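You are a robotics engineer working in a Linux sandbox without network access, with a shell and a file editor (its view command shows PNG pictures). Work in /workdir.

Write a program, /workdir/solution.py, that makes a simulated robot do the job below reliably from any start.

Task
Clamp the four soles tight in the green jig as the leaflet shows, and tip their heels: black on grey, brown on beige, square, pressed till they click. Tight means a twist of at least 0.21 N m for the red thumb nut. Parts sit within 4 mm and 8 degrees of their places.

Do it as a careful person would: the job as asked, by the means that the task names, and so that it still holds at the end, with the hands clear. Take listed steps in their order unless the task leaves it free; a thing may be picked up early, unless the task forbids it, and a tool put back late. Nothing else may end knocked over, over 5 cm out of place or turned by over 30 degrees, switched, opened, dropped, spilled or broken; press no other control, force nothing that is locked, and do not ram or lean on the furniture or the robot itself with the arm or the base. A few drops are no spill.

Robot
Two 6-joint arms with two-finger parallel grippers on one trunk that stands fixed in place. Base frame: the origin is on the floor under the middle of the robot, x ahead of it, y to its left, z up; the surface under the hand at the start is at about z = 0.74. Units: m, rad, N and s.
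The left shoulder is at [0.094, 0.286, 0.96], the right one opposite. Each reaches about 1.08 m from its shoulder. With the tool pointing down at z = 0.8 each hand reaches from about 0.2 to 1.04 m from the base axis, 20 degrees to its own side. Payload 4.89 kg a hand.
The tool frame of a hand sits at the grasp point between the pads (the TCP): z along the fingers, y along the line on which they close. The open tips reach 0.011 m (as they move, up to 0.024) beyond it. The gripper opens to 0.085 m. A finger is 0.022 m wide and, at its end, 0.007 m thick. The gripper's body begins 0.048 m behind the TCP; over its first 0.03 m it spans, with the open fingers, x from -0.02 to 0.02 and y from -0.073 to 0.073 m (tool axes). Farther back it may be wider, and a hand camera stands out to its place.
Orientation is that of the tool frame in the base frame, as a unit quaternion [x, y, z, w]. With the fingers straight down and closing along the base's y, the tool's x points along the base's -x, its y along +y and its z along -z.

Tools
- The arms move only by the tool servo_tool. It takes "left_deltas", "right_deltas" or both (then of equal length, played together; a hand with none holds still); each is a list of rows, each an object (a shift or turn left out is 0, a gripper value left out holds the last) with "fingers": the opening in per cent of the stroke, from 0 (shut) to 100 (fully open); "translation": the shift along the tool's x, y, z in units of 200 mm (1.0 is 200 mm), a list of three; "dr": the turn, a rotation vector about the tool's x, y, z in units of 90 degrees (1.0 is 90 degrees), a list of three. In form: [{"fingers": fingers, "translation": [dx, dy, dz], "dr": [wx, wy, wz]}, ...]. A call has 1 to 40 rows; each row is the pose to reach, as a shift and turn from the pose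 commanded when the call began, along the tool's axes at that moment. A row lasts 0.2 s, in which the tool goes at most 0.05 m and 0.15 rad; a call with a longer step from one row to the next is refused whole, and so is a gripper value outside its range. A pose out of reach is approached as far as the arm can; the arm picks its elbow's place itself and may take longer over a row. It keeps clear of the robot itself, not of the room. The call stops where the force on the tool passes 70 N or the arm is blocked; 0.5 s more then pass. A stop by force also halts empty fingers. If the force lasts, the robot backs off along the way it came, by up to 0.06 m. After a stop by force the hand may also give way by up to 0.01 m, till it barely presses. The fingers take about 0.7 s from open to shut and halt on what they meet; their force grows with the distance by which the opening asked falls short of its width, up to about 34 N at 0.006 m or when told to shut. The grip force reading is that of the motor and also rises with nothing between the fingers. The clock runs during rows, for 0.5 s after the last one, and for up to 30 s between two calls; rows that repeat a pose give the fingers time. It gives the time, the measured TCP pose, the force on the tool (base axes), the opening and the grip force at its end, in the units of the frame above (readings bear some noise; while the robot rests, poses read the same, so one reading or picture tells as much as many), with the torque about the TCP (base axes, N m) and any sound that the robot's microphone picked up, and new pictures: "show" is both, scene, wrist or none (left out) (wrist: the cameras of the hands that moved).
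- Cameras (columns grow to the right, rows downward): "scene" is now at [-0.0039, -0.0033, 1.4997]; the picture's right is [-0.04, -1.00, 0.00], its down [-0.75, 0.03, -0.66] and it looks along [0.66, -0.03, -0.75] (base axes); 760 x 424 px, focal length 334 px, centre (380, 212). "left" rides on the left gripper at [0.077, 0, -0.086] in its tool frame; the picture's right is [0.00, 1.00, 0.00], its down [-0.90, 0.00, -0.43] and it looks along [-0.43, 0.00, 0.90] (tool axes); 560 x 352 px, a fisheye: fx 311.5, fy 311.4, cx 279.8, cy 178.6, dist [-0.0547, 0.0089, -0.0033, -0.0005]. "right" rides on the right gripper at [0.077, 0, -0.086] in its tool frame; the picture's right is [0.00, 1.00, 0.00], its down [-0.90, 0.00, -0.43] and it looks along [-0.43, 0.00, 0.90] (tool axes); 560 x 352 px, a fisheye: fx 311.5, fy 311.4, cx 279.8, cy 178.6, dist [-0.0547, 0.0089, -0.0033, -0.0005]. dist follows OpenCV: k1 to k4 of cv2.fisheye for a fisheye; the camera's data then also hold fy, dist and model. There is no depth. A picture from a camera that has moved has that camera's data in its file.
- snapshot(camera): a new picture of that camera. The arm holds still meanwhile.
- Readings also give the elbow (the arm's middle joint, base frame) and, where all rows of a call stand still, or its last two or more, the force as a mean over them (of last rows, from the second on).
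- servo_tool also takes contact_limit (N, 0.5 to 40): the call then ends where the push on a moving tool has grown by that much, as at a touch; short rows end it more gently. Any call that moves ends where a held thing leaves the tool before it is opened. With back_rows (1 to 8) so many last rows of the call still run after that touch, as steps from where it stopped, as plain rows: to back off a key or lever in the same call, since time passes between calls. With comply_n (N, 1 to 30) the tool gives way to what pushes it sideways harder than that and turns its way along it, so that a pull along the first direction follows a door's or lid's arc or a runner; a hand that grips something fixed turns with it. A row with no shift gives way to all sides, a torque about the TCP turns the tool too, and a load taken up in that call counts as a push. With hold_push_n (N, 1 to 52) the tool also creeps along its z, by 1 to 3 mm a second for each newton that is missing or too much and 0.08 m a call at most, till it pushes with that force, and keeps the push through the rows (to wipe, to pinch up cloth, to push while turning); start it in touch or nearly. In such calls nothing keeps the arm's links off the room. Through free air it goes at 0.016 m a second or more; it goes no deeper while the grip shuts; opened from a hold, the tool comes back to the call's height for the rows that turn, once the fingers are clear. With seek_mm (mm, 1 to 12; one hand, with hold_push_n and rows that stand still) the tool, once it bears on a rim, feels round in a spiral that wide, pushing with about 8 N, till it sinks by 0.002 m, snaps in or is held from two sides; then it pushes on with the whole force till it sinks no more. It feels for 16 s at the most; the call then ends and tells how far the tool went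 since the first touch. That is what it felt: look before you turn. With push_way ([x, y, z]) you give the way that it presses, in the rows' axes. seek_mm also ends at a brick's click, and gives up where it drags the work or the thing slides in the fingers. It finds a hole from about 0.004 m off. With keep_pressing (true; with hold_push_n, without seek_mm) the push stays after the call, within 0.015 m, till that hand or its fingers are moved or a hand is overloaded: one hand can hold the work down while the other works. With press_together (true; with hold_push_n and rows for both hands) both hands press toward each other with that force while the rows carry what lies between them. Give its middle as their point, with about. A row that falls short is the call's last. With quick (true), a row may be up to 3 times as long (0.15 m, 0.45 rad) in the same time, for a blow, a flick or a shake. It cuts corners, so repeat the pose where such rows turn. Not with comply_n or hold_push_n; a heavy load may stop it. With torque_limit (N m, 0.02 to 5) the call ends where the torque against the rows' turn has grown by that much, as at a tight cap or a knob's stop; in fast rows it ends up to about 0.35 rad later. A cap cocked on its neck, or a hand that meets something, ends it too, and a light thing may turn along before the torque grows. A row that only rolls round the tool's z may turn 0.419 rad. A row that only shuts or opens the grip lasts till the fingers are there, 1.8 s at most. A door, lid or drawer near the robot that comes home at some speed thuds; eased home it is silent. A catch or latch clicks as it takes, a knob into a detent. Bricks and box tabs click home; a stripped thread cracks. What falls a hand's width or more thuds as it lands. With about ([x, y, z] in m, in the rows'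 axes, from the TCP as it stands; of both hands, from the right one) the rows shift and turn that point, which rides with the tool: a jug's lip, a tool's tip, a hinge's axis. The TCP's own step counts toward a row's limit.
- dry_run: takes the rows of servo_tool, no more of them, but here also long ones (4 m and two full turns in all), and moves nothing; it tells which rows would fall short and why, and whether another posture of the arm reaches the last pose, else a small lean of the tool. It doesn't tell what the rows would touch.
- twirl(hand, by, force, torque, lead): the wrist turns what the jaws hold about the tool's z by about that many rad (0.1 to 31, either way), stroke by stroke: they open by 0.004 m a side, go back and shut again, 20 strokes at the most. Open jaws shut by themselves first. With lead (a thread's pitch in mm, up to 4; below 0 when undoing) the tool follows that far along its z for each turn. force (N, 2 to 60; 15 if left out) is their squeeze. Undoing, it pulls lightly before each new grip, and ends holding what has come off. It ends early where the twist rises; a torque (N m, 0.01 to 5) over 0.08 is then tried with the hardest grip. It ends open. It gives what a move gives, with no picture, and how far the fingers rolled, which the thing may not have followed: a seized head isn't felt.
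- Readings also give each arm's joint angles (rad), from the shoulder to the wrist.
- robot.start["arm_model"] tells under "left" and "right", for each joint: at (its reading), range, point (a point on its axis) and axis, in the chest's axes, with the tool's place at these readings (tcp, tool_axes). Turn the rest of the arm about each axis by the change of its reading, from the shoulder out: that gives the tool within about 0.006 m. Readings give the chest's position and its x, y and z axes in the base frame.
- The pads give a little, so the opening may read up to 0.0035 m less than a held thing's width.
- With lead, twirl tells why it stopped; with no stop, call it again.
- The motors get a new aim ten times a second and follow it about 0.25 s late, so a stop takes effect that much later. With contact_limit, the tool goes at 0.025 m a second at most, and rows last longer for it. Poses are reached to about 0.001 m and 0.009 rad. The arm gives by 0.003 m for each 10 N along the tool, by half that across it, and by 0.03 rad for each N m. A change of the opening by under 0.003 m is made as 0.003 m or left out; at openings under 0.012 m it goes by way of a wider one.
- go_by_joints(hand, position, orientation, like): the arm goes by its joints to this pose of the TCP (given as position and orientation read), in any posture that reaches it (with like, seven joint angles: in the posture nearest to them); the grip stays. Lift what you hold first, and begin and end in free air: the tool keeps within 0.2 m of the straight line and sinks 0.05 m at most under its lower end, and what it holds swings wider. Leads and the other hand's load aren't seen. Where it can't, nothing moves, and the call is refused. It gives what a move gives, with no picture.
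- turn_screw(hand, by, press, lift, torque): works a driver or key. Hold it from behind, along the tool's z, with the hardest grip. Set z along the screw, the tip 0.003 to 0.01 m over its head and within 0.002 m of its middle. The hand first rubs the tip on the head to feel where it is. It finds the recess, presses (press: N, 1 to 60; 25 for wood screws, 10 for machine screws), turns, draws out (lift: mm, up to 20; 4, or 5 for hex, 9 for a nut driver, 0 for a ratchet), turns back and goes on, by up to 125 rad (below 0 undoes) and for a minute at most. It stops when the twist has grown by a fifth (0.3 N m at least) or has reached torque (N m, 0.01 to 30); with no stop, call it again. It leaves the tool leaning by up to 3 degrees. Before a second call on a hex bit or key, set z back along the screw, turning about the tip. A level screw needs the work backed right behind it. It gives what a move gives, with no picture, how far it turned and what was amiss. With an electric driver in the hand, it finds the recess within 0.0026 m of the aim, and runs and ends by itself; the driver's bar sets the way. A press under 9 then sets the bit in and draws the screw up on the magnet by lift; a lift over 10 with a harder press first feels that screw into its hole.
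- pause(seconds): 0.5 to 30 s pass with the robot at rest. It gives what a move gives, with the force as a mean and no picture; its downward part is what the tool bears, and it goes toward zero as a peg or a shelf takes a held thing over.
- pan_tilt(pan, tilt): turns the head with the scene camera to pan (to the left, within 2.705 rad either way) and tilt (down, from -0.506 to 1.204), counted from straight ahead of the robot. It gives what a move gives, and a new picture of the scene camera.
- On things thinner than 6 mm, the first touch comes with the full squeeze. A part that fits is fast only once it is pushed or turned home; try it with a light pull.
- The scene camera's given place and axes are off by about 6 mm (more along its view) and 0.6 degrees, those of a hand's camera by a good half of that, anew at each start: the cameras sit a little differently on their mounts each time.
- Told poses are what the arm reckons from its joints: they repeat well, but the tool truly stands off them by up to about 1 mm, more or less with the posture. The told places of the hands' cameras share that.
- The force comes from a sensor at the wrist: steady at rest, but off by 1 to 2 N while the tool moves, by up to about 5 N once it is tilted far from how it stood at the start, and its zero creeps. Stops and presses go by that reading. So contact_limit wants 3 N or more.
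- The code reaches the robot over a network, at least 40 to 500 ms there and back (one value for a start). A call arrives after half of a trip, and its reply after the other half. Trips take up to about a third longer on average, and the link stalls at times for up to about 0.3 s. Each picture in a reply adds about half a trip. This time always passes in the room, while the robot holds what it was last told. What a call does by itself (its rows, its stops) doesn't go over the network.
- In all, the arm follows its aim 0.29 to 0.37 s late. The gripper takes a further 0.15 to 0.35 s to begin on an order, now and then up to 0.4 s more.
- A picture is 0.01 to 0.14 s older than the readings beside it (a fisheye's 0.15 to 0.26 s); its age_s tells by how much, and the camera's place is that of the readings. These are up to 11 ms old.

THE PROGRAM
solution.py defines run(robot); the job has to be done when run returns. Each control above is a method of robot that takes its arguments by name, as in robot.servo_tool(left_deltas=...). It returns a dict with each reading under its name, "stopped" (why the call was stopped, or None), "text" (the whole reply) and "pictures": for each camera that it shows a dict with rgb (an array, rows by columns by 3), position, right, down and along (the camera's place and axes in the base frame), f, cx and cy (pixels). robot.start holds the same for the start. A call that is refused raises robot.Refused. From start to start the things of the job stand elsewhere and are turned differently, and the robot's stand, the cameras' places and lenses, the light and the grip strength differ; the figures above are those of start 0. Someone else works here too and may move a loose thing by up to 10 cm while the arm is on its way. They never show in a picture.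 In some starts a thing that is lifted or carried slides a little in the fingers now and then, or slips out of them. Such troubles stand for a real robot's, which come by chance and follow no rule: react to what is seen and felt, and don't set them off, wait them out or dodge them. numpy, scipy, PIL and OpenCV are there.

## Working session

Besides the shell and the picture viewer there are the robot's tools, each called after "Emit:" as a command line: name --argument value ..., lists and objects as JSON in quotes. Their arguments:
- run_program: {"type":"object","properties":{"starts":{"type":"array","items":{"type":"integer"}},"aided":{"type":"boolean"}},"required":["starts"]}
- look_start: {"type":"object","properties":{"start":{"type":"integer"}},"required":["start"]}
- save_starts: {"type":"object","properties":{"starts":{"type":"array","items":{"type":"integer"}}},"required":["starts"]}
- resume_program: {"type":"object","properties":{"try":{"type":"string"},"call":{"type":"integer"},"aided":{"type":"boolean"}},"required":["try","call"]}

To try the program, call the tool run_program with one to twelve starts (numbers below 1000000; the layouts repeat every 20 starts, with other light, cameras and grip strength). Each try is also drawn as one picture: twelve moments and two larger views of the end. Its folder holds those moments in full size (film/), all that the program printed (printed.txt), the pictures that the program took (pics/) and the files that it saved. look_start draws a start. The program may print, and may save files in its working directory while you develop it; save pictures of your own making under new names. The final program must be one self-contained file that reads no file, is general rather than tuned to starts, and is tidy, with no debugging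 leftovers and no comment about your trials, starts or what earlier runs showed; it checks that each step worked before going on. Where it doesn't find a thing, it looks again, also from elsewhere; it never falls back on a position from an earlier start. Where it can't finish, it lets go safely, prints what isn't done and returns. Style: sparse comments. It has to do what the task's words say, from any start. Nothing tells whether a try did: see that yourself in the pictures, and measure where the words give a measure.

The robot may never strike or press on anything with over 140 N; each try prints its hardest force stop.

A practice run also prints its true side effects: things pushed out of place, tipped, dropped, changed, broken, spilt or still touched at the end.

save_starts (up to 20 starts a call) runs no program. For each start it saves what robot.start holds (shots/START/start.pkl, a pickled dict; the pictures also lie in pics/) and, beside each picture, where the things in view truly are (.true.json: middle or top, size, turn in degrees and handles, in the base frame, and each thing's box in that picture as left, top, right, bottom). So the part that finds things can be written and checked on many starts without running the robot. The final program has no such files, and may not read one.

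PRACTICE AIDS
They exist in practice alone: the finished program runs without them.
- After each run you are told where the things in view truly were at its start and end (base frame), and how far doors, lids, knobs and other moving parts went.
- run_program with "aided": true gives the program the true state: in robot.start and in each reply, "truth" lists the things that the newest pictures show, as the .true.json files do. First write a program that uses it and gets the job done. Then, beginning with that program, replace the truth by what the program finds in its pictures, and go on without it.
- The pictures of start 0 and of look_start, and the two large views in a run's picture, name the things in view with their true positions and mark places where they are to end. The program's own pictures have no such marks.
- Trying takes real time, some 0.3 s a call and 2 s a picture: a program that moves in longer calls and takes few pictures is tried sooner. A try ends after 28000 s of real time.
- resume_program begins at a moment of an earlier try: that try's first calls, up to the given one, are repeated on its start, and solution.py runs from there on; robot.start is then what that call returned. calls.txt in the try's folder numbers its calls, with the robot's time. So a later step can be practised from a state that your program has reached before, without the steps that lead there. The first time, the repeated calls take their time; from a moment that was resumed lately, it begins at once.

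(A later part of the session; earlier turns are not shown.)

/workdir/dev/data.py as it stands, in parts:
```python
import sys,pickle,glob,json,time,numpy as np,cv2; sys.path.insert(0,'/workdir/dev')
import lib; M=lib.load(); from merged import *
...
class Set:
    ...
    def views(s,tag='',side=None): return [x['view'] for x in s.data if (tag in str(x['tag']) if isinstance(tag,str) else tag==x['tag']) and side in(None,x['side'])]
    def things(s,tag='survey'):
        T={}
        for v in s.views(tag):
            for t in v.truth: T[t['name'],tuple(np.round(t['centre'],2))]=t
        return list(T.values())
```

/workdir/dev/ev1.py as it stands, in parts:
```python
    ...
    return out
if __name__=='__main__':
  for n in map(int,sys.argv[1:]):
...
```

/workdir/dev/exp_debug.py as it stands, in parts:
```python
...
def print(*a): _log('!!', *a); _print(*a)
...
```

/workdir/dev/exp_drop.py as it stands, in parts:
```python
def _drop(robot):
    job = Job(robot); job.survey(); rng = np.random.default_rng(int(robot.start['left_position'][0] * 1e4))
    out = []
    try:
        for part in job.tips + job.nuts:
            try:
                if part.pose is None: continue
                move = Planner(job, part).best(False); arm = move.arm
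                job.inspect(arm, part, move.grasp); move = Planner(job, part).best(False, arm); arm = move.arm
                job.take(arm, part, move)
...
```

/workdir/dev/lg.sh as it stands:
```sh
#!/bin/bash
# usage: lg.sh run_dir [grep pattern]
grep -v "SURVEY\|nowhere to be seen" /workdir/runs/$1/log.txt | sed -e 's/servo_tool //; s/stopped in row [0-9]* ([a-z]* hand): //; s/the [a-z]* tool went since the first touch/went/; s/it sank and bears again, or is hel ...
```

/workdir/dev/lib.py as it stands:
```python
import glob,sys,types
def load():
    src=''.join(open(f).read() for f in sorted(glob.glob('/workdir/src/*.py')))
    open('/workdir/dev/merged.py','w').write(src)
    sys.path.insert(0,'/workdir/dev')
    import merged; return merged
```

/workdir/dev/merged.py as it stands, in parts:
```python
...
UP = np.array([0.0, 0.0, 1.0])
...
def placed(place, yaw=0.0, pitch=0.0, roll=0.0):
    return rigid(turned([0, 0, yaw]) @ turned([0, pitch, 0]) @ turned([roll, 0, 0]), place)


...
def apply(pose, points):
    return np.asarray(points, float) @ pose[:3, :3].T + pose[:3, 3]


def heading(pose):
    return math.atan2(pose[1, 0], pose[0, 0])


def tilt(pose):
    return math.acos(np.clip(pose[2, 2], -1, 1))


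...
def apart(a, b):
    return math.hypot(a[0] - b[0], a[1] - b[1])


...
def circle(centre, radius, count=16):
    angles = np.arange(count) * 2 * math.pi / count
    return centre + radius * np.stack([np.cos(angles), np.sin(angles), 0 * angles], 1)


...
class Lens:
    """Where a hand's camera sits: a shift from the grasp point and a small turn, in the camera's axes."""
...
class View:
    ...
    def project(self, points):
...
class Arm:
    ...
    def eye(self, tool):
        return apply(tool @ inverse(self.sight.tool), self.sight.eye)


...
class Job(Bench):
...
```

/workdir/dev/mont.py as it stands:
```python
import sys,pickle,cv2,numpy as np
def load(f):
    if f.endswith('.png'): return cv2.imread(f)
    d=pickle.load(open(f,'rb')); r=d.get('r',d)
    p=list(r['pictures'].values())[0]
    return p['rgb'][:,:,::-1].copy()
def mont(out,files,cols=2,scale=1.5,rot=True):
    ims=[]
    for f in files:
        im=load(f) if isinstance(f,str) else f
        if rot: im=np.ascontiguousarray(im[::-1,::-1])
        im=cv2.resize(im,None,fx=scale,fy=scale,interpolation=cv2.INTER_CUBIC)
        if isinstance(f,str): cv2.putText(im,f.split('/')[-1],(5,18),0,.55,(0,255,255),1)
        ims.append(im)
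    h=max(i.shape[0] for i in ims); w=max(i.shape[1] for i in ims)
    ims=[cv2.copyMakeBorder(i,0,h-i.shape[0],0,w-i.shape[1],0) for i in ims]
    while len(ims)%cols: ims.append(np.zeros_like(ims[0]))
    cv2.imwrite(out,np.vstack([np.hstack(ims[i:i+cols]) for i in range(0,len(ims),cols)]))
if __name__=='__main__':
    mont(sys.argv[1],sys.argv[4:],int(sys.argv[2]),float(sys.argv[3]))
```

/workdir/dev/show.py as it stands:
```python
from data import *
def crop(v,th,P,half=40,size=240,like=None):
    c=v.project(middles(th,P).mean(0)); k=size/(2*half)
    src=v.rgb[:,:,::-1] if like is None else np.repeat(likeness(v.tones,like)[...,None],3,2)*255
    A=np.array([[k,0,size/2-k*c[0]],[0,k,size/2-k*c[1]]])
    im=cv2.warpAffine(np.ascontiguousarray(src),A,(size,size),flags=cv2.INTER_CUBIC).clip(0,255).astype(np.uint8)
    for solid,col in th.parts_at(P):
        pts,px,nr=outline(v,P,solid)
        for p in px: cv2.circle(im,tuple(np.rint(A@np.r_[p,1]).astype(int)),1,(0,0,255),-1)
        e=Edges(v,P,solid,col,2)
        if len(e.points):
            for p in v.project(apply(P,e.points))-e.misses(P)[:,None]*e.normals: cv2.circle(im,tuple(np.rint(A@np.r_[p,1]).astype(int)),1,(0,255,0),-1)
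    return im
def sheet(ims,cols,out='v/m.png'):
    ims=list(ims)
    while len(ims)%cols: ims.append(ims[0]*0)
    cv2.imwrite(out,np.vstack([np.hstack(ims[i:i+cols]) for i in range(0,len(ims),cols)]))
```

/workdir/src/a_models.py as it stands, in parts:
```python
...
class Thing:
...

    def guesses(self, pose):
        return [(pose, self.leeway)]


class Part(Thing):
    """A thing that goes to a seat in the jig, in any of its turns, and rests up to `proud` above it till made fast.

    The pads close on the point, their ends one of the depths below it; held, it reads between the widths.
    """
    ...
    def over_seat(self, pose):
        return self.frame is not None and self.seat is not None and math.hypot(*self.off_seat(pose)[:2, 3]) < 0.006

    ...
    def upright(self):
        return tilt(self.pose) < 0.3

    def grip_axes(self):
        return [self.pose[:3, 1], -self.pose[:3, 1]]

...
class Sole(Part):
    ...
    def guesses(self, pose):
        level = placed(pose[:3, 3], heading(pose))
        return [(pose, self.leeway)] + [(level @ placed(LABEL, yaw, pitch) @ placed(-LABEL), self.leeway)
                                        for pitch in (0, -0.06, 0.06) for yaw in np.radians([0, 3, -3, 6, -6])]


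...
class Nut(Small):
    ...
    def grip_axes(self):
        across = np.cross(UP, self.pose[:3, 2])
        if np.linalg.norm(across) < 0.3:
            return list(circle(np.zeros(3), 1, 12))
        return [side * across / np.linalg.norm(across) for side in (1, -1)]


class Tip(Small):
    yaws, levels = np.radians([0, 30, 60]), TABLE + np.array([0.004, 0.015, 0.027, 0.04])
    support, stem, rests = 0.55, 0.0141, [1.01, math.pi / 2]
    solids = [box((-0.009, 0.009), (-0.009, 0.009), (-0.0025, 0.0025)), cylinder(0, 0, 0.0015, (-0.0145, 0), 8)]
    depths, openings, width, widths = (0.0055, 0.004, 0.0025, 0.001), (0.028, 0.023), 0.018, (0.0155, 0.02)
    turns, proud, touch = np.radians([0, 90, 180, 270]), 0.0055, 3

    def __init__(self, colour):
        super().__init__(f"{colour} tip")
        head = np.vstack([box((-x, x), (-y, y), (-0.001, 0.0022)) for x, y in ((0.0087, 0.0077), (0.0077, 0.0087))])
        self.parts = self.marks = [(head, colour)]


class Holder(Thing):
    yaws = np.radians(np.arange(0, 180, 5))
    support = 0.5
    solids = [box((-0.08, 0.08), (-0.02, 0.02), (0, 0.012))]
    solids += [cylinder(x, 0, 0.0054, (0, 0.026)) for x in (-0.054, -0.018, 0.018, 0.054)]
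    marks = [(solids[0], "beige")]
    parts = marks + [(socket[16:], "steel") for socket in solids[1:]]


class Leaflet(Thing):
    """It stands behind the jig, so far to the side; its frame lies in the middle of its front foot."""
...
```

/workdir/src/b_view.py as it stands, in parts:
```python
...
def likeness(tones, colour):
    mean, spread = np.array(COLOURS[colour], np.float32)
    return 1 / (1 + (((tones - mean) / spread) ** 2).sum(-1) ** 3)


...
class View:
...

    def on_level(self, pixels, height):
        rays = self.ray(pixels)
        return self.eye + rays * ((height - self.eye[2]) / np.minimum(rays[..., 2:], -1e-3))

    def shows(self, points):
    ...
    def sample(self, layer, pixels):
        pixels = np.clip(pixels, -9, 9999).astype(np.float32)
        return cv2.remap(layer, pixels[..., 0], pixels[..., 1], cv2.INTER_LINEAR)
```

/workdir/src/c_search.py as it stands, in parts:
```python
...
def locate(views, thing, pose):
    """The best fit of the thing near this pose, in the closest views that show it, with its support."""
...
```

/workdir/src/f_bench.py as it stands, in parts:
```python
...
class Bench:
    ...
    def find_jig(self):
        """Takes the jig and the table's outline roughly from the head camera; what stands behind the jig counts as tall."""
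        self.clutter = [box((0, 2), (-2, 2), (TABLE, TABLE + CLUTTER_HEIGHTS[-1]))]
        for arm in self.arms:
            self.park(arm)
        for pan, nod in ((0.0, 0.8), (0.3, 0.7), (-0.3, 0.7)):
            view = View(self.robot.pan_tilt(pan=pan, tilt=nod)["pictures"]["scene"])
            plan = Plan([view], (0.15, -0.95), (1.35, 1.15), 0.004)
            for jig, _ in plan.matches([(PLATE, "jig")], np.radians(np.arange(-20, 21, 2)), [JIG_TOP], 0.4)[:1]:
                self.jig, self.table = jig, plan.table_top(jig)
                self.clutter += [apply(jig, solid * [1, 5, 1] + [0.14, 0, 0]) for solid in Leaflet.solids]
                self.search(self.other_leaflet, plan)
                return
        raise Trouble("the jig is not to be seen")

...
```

```bash
cd /workdir; dev/lg.sh 024_start301 | tail -42 | cut -c1-170; cat runs/024_start301/printed.txt | tail -5
```

```text
[25 132s] saw black tip q0.71 [0.6937 0.0023 0.7661] yaw -7 tilt 0.0 moved 0.6 TRUE err [-0.3 0.3 0.1] yaw -1.7 tilt 0
[25 132s] take left [0.6937 0.0023 0.785] [-0.12 0. 0.] 0.028 -> [0.3573 -0. 0.7734] [0. 0. 0.] 0.028 False
[28 139s] held w 0.018 off [0. -0.1 0.3]
[34 152s] hover off [-0.6 -0.2 12.7] w 0.018 TRUE err [-1.6 0.1 0.2] yaw 0.5 tilt 11
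[39 168s] !! black tip [0.374 0.358 0.786] {'name': 'black peg tip', 'centre': [0.345, 0.332, 0.748], 'size': [0.018, 0.018, 0.017], 'yaw': -42.0, 'tilt': 180, 'foot_top_
[46 198s] saw black tip q0.85 [0.6125 -0.0659 0.7661] yaw 39 tilt 0.0 moved 0.4 TRUE err [0.5 0.1 0.1] yaw 0.6 tilt 0
[46 198s] take right [0.6125 -0.0659 0.785] [0.67 0. 0.] 0.028 -> [0.3573 -0. 0.7734] [0. 0. 0.] 0.028 False
[52 208s] held w 0.018 off [0.3 0.1 -0.1]
[55 214s] hover off [-0.2 -0. 12.5] w 0.018 TRUE err [1.8 -0.9 -0.5] yaw -0.6 tilt 25
[60 230s] !! black tip [0.559 -0.171 0.818] {'name': 'black peg tip', 'centre': [0.6, -0.192, 0.767], 'size': [0.018, 0.018, 0.017], 'yaw': 164.0, 'tilt': 175, 'foot_top_
[67 260s] saw brown tip q0.74 [0.7712 0.0651 0.7541] yaw 2 tilt 0.0 moved 1.2 TRUE err [0.2 0.1 0.1] yaw -0.0 tilt 0
[67 260s] take left [0.7712 0.0651 0.7775] [0.03 0. 0.] 0.028 -> [0.3573 -0. 0.7779] [0. 0. 0.] 0.028 False
[72 269s] held w 0.018 off [-0. -0.1 -0.2]
[78 279s] hover off [-0.5 0.6 12.1] w 0.018 TRUE err [1.5 2.7 -0.7] yaw 0.2 tilt 25
[83 295s] !! lost brown tip
[86 308s] saw brown tip q0.88 [0.7478 -0.3425 0.7541] yaw -5 tilt 0.0 moved 0.7 
[86 308s] take right [0.7478 -0.3425 0.773] [-0.09 0. -0.] 0.028 -> [0.3573 -0. 0.7734] [0. 0. 0.] 0.028 False
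[90 316s] held w 0.018 off [-0.3 0.1 0.6]
[93 326s] hover off [0.1 -0. 11.9] w 0.018 
[98 342s] !! lost brown tip
[101 357s] saw red nut q0.83 [0.8782 0.485 0.7526] yaw 60 tilt 0.0 moved 0.5 
[101 357s] take left [0.8782 0.485 0.7679] [0. 0. 0.] 0.044 -> [0.3573 -0. 0.7681] [0. 0. 0.] 0.044 False
[104 365s] held w 0.0295 off [-0.3 -0.4 0.]
[107 372s] hover off [0.4 0.3 12.2] w 0.0295 
[112 387s] !! lost red nut
[114 395s] saw red nut q0.83 [0.8884 0.3883 0.7526] yaw 34 tilt 0.0 moved 0.6 
[114 395s] take left [0.8884 0.3883 0.7679] [0. 0. 0.] 0.044 -> [0.3573 -0. 0.7681] [0. 0. 0.] 0.044 False
[118 404s] held w 0.0295 off [0.5 -0.5 0.1]
[120 411s] {} left [0.5069 0.3686 0.8519] F [0.3, 0.6, 0.1] w 0.0 the held thing left the tool
[121 412s] SEEK red nut [0.5082 0.369 0.8366]
[125 425s] found [0.5542 0.3669 0.7686]
[125 425s] !! the red nut slipped out
[125 425s] END cpu 46
black tip [ 0.559 -0.171  0.818] {'name': 'black peg tip', 'centre': [0.6, -0.192, 0.767], 'size': [0.018, 0.018, 0.017], 'yaw': 164.0, 'tilt': 175, 'foot_top_z': [0.758, 0.776]}
lost brown tip
lost brown tip
lost red nut
the red nut slipped out
```

View /workdir/runs/024_start301/film.png

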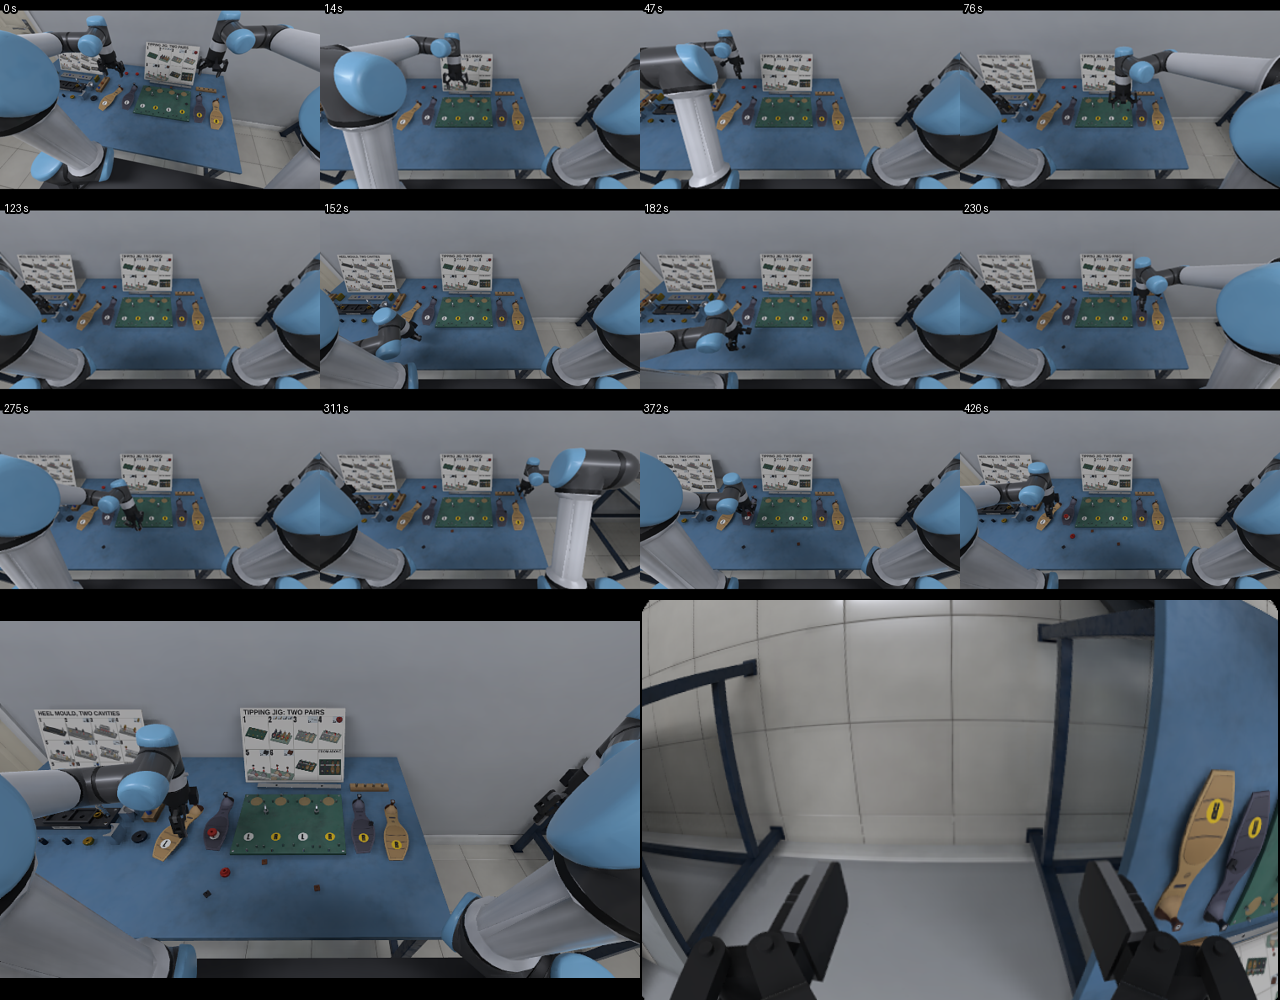

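```bash
cd /workdir && cat > dev/drops.py <<'E'
import sys,pickle,glob,types,time; sys.path.insert(0,'/workdir/dev')
from show import *
def view(start,s):
    l=Lens(start['pictures'][s['side']],start[s['side']+'_position']); l.mount=s['mount']
    v=View(s['pic'],l,s['tool'],s['w']); v.side=s['side']; v.truth=s['truth']; return v
def recs():
    for f in sorted(glob.glob('/workdir/runs/*/drop.pkl')):
        d=pickle.load(open(f,'rb'))
        for r in d['recs']:
            r['start']=d['start']; r['run']=f.split('/')[-2]; yield r
def bench(r):
    b=Job(types.SimpleNamespace(start=r['start']))
    b.jig,b.table,b.clutter=r['jig'],r['table'],r['clutter']
    for a in b.arms: a.jig=r['ajig']
    for t,p in zip(b.things,r['things']): t.pose=p; t.frame=b.jig
    return b,b.things[r['index']]
def raw(v,c,half=45,size=180):
    c=v.project(c); k=size/(2*half)
    A=np.array([[k,0,size/2-k*c[0]],[0,k,size/2-k*c[1]]])
    return cv2.warpAffine(np.ascontiguousarray(v.rgb[:,:,::-1]),A,(size,size),flags=cv2.INTER_CUBIC).clip(0,255).astype(np.uint8)
if __name__=='__main__':
    ims=[]
    for i,r in enumerate(recs()):
        if not r['near']: continue
        row=[raw(view(r['start'],s),np.array(r['truth']['centre'])) for s in r['near']]
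        row=[np.clip(x*1.5,0,255).astype(np.uint8) for x in row]
        row+=[row[0]*0]*(4-len(row))
        cv2.putText(row[0],'%d t%d'%(i,r['truth']['tilt']),(3,15),0,.5,(0,255,255),1)
        ims+=row
    print(len(ims)); sheet(ims,8)
E
python3 dev/drops.py
```

```text
76
```

View /workdir/v/m.png

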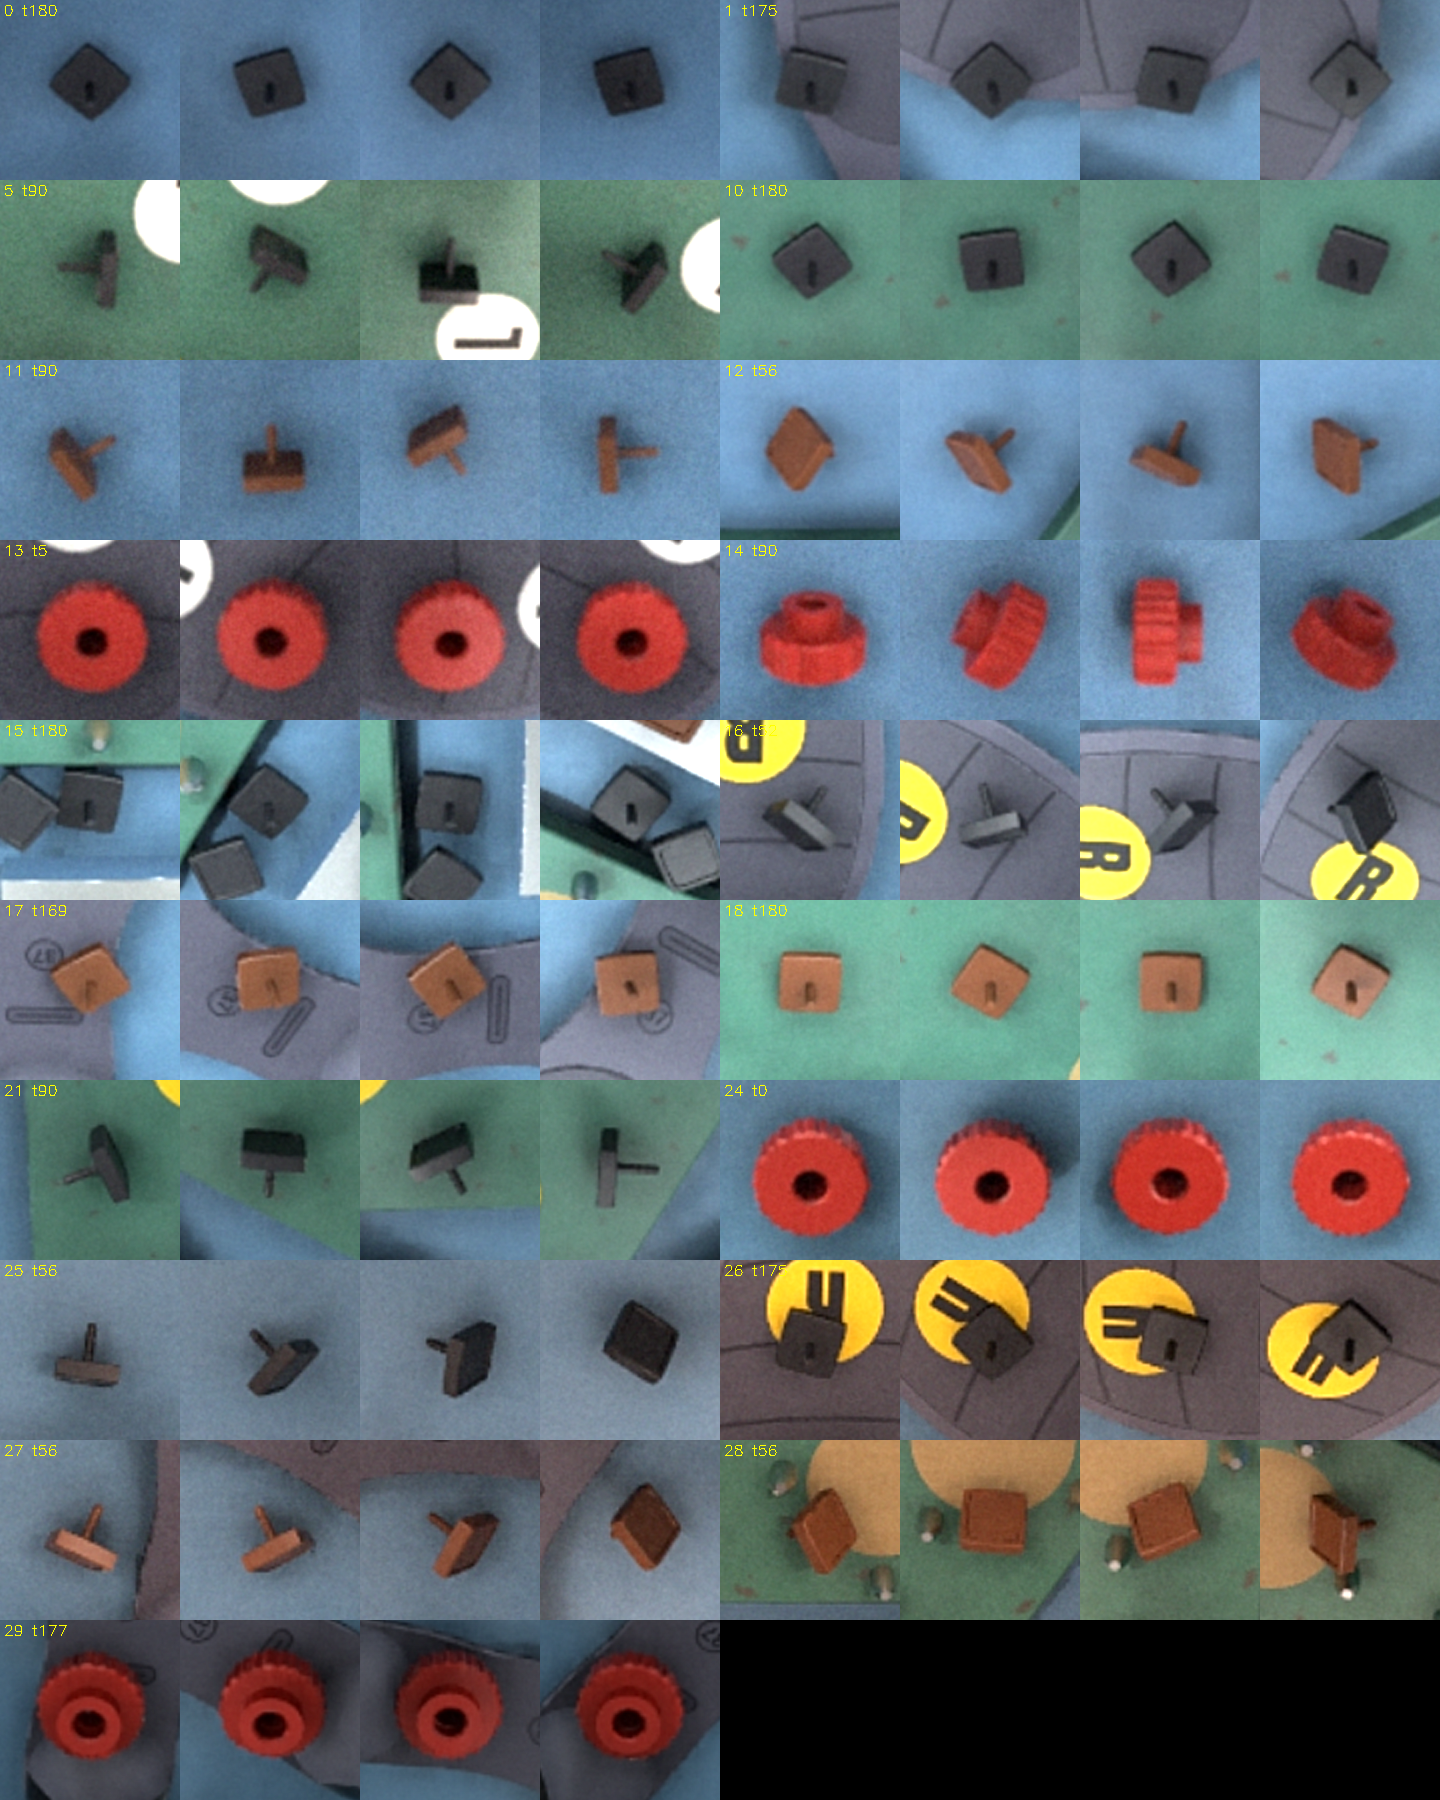

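```bash
cd /workdir
cat dev/ev2.py | head -50; python3 - <<'E'
import sys; sys.path.insert(0,'/workdir/dev')
from data import *
s=Set(0); print(collections.Counter(str(x['tag'])[:30] for x in s.data))
s=Set(9); print([x['tag'] for x in s.data])
E
```

```text
from ev1 import *
from collections import defaultdict
R=defaultdict(list); rng=np.random.default_rng(0)
mode=sys.argv[1]
for n in range(20):
    S=Set(n)
    for th in mk():
        if len(sys.argv)>2 and not any(a in th.name for a in sys.argv[2:]): continue
        for T in truths(S,th):
            if mode=='close':
                vs=[v for v in S.views() if isinstance(v.tag,tuple) and np.linalg.norm(np.array(v.tag[1][:2])-T[:2,3])<.005]
                if not vs: continue
            else: vs=S.views('survey')
            G=T@placed([*rng.normal(0,.0015,2),0],rng.normal(0,.2 if 'tip' in th.name else .01))
            Q,q=locate(vs,th,G)
            E=inverse(T)@Q; e=np.r_[E[:3,3]*1000,np.degrees(turn_of(E))]
            if 'nut' in th.name: e[5]=0
            if 'tip' in th.name: e[5]=wrapped(e[5],90)
            R[th.name].append(np.r_[e,q])
            if np.abs(e[:3]).max()>2.2 or q<.5: print(n,th.name,e,'q%.2f'%q)
for k,a in R.items():
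    a=np.array(a); print(k.ljust(17),len(a),np.median(a,0),np.std(a,0))
Counter({'survey0': 2, 'survey1': 2, 'survey2': 2, 'survey3': 2, 'survey4': 2, 'survey5': 2, 'survey6': 2, "('left grey sandal sole', (0.6": 2, "('left beige sandal sole', (0.": 2, "('clamp bar', (0.792, 0.123, 0": 2, "('red thumb nut', (0.814, 0.35": 2, "('red thumb nut', (0.628, 0.45": 2, "('right grey sandal sole', (0.": 2, "('right beige sandal sole', (0": 2, "('black peg tip', (0.806, -0.2": 2, "('black peg tip', (0.862, -0.4": 2, "('brown peg tip', (0.904, -0.2": 2, "('brown peg tip', (0.571, -0.0": 2})
['survey0', 'survey1', 'survey2', 'survey3', 'survey4', 'survey5', 'survey6', ('left grey sandal sole', (0.609, 0.217, 0.763)), ('left grey sandal sole', (0.609, 0.217, 0.763)), ('left beige sandal sole', (0.859, 0.354, 0.763)), ('left beige sandal sole', (0.859, 0.354, 0.763)), ('clamp bar', (0.798, -0.046, 0.747)), ('clamp bar', (0.798, -0.046, 0.747)), ('red thumb nut', (0.773, 0.181, 0.749)), ('red thumb nut', (0.773, 0.181, 0.749)), ('red thumb nut', (0.833, 0.248, 0.749)), ('red thumb nut', (0.833, 0.248, 0.749)), 'survey0', 'survey1', 'survey2', 'survey3', 'survey4', 'survey5', 'survey6', ('right grey sandal sole', (0.599, -0.319, 0.763)), ('right grey sandal sole', (0.599, -0.319, 0.763)), ('right beige sandal sole', (0.544, -0.485, 0.763)), ('right beige sandal sole', (0.544, -0.485, 0.763)), ('black peg tip', (0.832, -0.188, 0.752)), ('black peg tip', (0.832, -0.188, 0.752)), ('black peg tip', (0.741, -0.198, 0.76)), ('black peg tip', (0.741, -0.198, 0.76)), ('brown peg tip', (0.682, -0.058, 0.76)), ('brown peg tip', (0.682, -0.058, 0.76)), ('brown peg tip', (0.853, -0.449, 0.748)), ('brown peg tip', (0.853, -0.449, 0.748))]
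```

```bash
cd /workdir && cat dev/ev1.py | head -30; cat > dev/ed.py <<'E'
def sub(f,a,b,n=1):
    f='/workdir/src/'+f
    s=open(f).read(); assert s.count(a)>=1,(f,a); assert n==0 or s.count(a)==1,('many',f,a); open(f,'w').write(s.replace(a,b))
def between(f,a,b,new):
    f='/workdir/src/'+f
    s=open(f).read(); i=s.index(a); j=s.index(b,i+len(a)) if b else len(s); open(f,'w').write(s[:i]+new+s[j:])
E
python3 - <<'E'
import sys; sys.path.insert(0,'/workdir/dev')
from ed import *
between('a_models.py','''    def guesses(self, pose):
        yaw = heading(pose) if tilt''','''    def grip_axes''','''    def guesses(self, pose):
        free = (0.002, 0.002, 0.002, 0.15, 0.15, 0.3)
        level = [(placed(pose[:3, 3], heading(pose) + more), (0.002, 0.002, 0.002, 0.0, 0.0, 0.3)) for more in self.yaws]
        toppled = [(placed(pose[:3, 3], yaw, pitch), free) for pitch in (1.0, math.pi / 2, 0.5)
                   for yaw in np.arange(0, 2 * math.pi if pitch < 1.5 else math.pi, math.pi / 6)]
        return level if self.over_seat(pose) else [(pose, free)] * (not self.upright()) + level + toppled

''')
sub('a_models.py','''        return [side * across / np.linalg.norm(across) for side in (1, -1)]
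''','''        return [side * across / np.linalg.norm(across) for side in (1, -1)]

    def stem_shows(self, view, pose):
        """How well the picture bears out the hub's end and the hole's mouth."""
        def redness(height, radius):
            ring = apply(pose, circle(height * UP, radius))
            return likeness(view.sample(view.tones, view.project(ring)[None]), "red").mean()

        facing = pose[:3, 2] @ view.toward(pose[:3, 3])
        mouth = 0.0062 if facing < 0 else -self.stem
        return redness(0.001 - self.stem, 0.007) + abs(facing) * (redness(mouth, 0.0052) - redness(mouth, 0.003))
''')
sub('a_models.py','''        self.parts = self.marks = [(head, colour)]
''','''        self.parts = self.marks = [(head, colour)]

    def stem_shows(self, view, pose):
        """How clearly the picture shows the peg as a streak; behind the head it needn't."""
        ray = view.toward(pose[:3, 3])
        across = np.cross(pose[:3, 2], ray)
        peg = apply(pose, np.linspace(-0.004, -0.012, 9)[:, None] * UP)
        lines = peg[:, None] + np.linspace(-0.0045, 0.0045, 19)[:, None] * across / np.linalg.norm(across)
        profile = view.sample(view.tones, view.project(lines)).mean(0)
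        left, right = profile[6:13] - profile[:7], profile[6:13] - profile[12:]
        streak = np.linalg.norm(np.minimum(np.abs(left), np.abs(right)) * (left * right > 0), axis=1).max()
        return max(streak, 0.1) if pose[:3, 2] @ ray < -0.7 else streak
''')
sub('b_view.py','''    def on_level(self, pixels, height):
        rays = self.ray(pixels)
        return self.eye + rays * ((height - self.eye[2]) / np.minimum(rays[..., 2:], -1e-3))
''','''    def toward(self, point):
        return (point - self.eye) / np.linalg.norm(point - self.eye)
''')
E
grep -n "on_level\|\.ray(" src/*.py
cat > dev/ev3.py <<'E'
from drops import *
rng=np.random.default_rng(0)
FL=placed([0,0,0],0,np.pi)
def one(tag,vs,th,c,tl):
    off=.006 if isinstance(th,Tip) else .0033
    G=placed(c+np.r_[rng.normal(0,.0015,2),off*np.cos(np.radians(tl))+rng.normal(0,.002)])
    th.pose=G; t0=time.time()
    Q,q=locate(vs,th,G); dt=time.time()-t0
    if Q[2,2]<0: Q=Q@FL
    e=[np.mean([th.stem_shows(v,P) for v in vs]) for P in (Q,Q@FL)]
    if e[1]>e[0]: Q=Q@FL
    err=(apply(Q,[0,0,-off])-c)*1000
    bad=np.abs(err).max()>2.5 or abs(np.degrees(tilt(Q))-tl)>15
    return bad,'%s %s true %d got %.0f q%.2f ev %.2f %.2f err %s %.1fs %s'%(tag,th.name,tl,np.degrees(tilt(Q)),q,*e,err.round(1),dt,'BAD'*int(bad)),Q
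if __name__=='__main__':
  if 'd' in sys.argv[1]:
    for i,r in enumerate(recs()):
        if not r['near']: continue
        b,th=bench(r); vs=[view(r['start'],s) for s in r['near']]
        for k,ss in enumerate((vs[:2],vs[2:])):
            if ss: print(one(i,ss,th,np.array(r['truth']['centre']),r['truth']['tilt'])[1])
  if 'u' in sys.argv[1]:
    for n in range(0,20,int(sys.argv[2])):
        S=Set(n)
        for tag in dict.fromkeys(x['tag'] for x in S.data if isinstance(x['tag'],tuple) and ('tip' in x['tag'][0] or 'nut' in x['tag'][0])):
            vs=S.views(tag); th=Nut(0) if 'nut' in tag[0] else Tip(tag[0].split()[0])
            ts=[t for v in vs for t in v.truth if t['name']==tag[0] and apart(t['centre'],tag[1])<.003]
            if ts: print(one(n,vs,th,np.array(ts[0]['centre']),ts[0]['tilt'])[1])
E
python3 dev/ev3.py d
```

```text
from data import *
def mk(): return [Sole('left','grey',0),Sole('right','grey',1),Sole('left','beige',2),Sole('right','beige',3),Bar(),Nut(0),Tip('black'),Tip('brown'),Holder('holder'),Leaflet('leaflet',(0,.25))]
def truths(S,th):
    key={'clamp bar':'clamp bar','red nut':'red thumb','holder':'tip holder','tip holder':'tip holder','leaflet':'tipping leaflet','black tip':'black peg','brown tip':'brown peg'}.get(th.name,th.name[:-5])
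    out=[]
    for t in S.things():
        if key not in t['name']: continue
        P=placed(t['centre'],np.radians(t['yaw']))
        if isinstance(th,Sole): P=P@placed([0,.0012 if 'left' in th.name else -.0012,-.023],np.pi)
        if isinstance(th,Nut): P=P@placed([0,0,.0033])
        if isinstance(th,Tip): P=P@placed([0,0,.006])
        if isinstance(th,Holder): P=P@placed([0,0,-.013])
        if isinstance(th,Leaflet): P=P@placed([0,0,0],np.pi/2)@placed([-.0965,0,-.1325])
        out.append(P)
    return out
if __name__=='__main__':
  for n in map(int,sys.argv[1:]):
    S=Set(n); vs=S.views('survey'); o=S.jig[:3,3]; t0=time.time()
    plans={c:Plan(vs,o+[-.4,-.6,0],o+[.45,.62,0],c) for c in(.002,.004)}
    print('==',n)
    for th in mk():
        T=truths(S,th); line=th.name.ljust(16)
        for P,sc in plans[th.cell].matches(th.marks,th.yaws,th.levels,.2,5):
            Q,q=fit(nearest_views(vs,th,P),P,th.parts,th.leeway,(8,4,2,2))
            d=min([np.linalg.norm(Q[:3,3]-t[:3,3]) for t in T]+[9])
            line+=' [%.2f q%.2f %s]'%(sc,q,'e%.1f'%(d*1000) if d<.02 else 'FALSE %.2f,%.2f'%tuple(Q[:2,3]-o[:2]))
        print(line,'' if T else 'no truth')
    print('%.1fs'%(time.time()-t0))
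0 black tip true 180 got 180 q0.84 ev 0.10 0.56 err [-0.  -0.1  0.2] 0.0s 
0 black tip true 180 got 180 q0.86 ev 0.10 0.52 err [-0.  -0.3  0.5] 0.0s 
1 black tip true 175 got 180 q0.67 ev 0.10 0.41 err [ 0.   0.3 -0.2] 0.5s 
1 black tip true 175 got 168 q0.65 ev 0.10 0.27 err [ 0.8 -1.   1.4] 0.5s 
5 black tip true 90 got 118 q0.51 ev 0.01 0.32 err [-0.5 -2.8  1.9] 0.4s BAD
5 black tip true 90 got 70 q0.31 ev 0.15 0.06 err [ 6.2 -1.3 -4. ] 0.4s BAD
10 black tip true 180 got 180 q0.85 ev 0.10 0.45 err [0.2 0.6 0.3] 0.0s 
10 black tip true 180 got 180 q0.85 ev 0.10 0.48 err [0.2 0.4 0.3] 0.0s 
11 brown tip true 90 got 69 q0.39 ev 0.15 0.13 err [ 0.5 -7.2 -7.1] 0.5s BAD
11 brown tip true 90 got 115 q0.57 ev 0.02 0.47 err [-0.6  1.3  4.2] 0.5s BAD
12 brown tip true 56 got 50 q0.74 ev 0.30 0.07 err [ 0.6  0.6 -1.1] 0.5s 
12 brown tip true 56 got 59 q0.70 ev 0.52 0.02 err [ 2.7  0.9 -1.7] 0.5s BAD
13 red nut true 5 got 0 q0.85 ev 1.55 0.99 err [ 0.4  0.5 -0.3] 0.0s 
13 red nut true 5 got 0 q0.90 ev 1.55 0.98 err [ 0.4  0.4 -0.4] 0.0s 
14 red nut true 90 got 81 q0.54 ev 0.78 0.33 err [4.8 0.6 0. ] 0.4s BAD
14 red nut true 90 got 78 q0.58 ev 0.50 0.16 err [4.1 0.6 0.4] 0.4s BAD
15 black tip true 180 got 180 q0.87 ev 0.10 0.26 err [-0.3 -0.2  0.6] 0.0s 
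15 black tip true 180 got 169 q0.77 ev 0.10 0.30 err [-1.9 -0.5  0.9] 0.5s 
16 black tip true 52 got 72 q0.40 ev 0.14 0.05 err [-0.1 -4.7  1.9] 0.5s BAD
16 black tip true 52 got 37 q0.36 ev 0.12 0.09 err [-0.8 -2.4 -4.6] 0.5s BAD
17 brown tip true 169 got 163 q0.91 ev 0.10 0.13 err [0.8 0.2 1.1] 0.1s 
17 brown tip true 169 got 180 q0.81 ev 0.10 0.21 err [-0.4  0.5  1.7] 0.0s 
18 brown tip true 180 got 180 q0.86 ev 0.10 0.29 err [ 0.  -0.   1.1] 0.0s 
18 brown tip true 180 got 180 q0.81 ev 0.10 0.58 err [-0.1 -0.3  0.8] 0.0s 
21 black tip true 90 got 127 q0.37 ev 0.03 0.12 err [ 2.9 -1.7  5.7] 0.5s BAD
21 black tip true 90 got 117 q0.52 ev 0.01 0.12 err [-0.5 -1.5  4.7] 0.5s BAD
24 red nut true 0 got 2 q0.78 ev 1.68 1.16 err [ 0.8 -0.1 -0.3] 0.4s 
24 red nut true 0 got 0 q0.86 ev 1.57 1.02 err [ 0.2 -0.1  0.2] 0.0s 
25 black tip true 56 got 60 q0.48 ev 0.28 0.00 err [-7.9 -0.6 12.6] 0.5s BAD
25 black tip true 56 got 83 q0.58 ev 0.08 0.03 err [-5.5 -0.4  0.2] 0.5s BAD
26 black tip true 175 got 180 q0.68 ev 0.10 0.32 err [ 1.  -0.2 -0.1] 0.5s 
26 black tip true 175 got 163 q0.64 ev 0.10 0.65 err [-1.1 -0.2  1. ] 0.5s 
27 brown tip true 56 got 60 q0.33 ev 0.54 0.01 err [-2.2 -1.3 -0.4] 0.5s 
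27 brown tip true 56 got 108 q0.59 ev 0.02 0.04 err [ 6.1 -5.4  3. ] 0.5s BAD
28 brown tip true 56 got 101 q0.59 ev 0.01 0.02 err [ 3.8 -7.8  1.9] 0.5s BAD
28 brown tip true 56 got 49 q0.76 ev 0.18 0.06 err [ 0.7  0.7 -0.2] 0.5s 
29 red nut true 177 got 180 q0.90 ev 0.93 1.79 err [ 0.6  0.4 -1.2] 0.0s 
29 red nut true 177 got 180 q0.87 ev 1.13 1.79 err [ 0.5  0.2 -1. ] 0.0s 
```

```bash
cd /workdir && cat > dev/t_like.py <<'E'
from drops import *
ims=[]
for i,r in enumerate(recs()):
    if i not in (1,5,11,12,14,16,21,25,26,27,28): continue
    b,th=bench(r); col=th.parts[0][1]
    for s in r['near']:
        v=view(r['start'],s); c=np.array(r['truth']['centre'])
        a=raw(v,c,35,140); v.rgb=np.repeat(likeness(v.tones,col)[...,None],3,2)*255
        ims+=[np.clip(a*1.5,0,255).astype(np.uint8),raw(v,c,35,140)]
sheet(ims,8)
E
python3 dev/t_like.py
```

```text
(no output)
```

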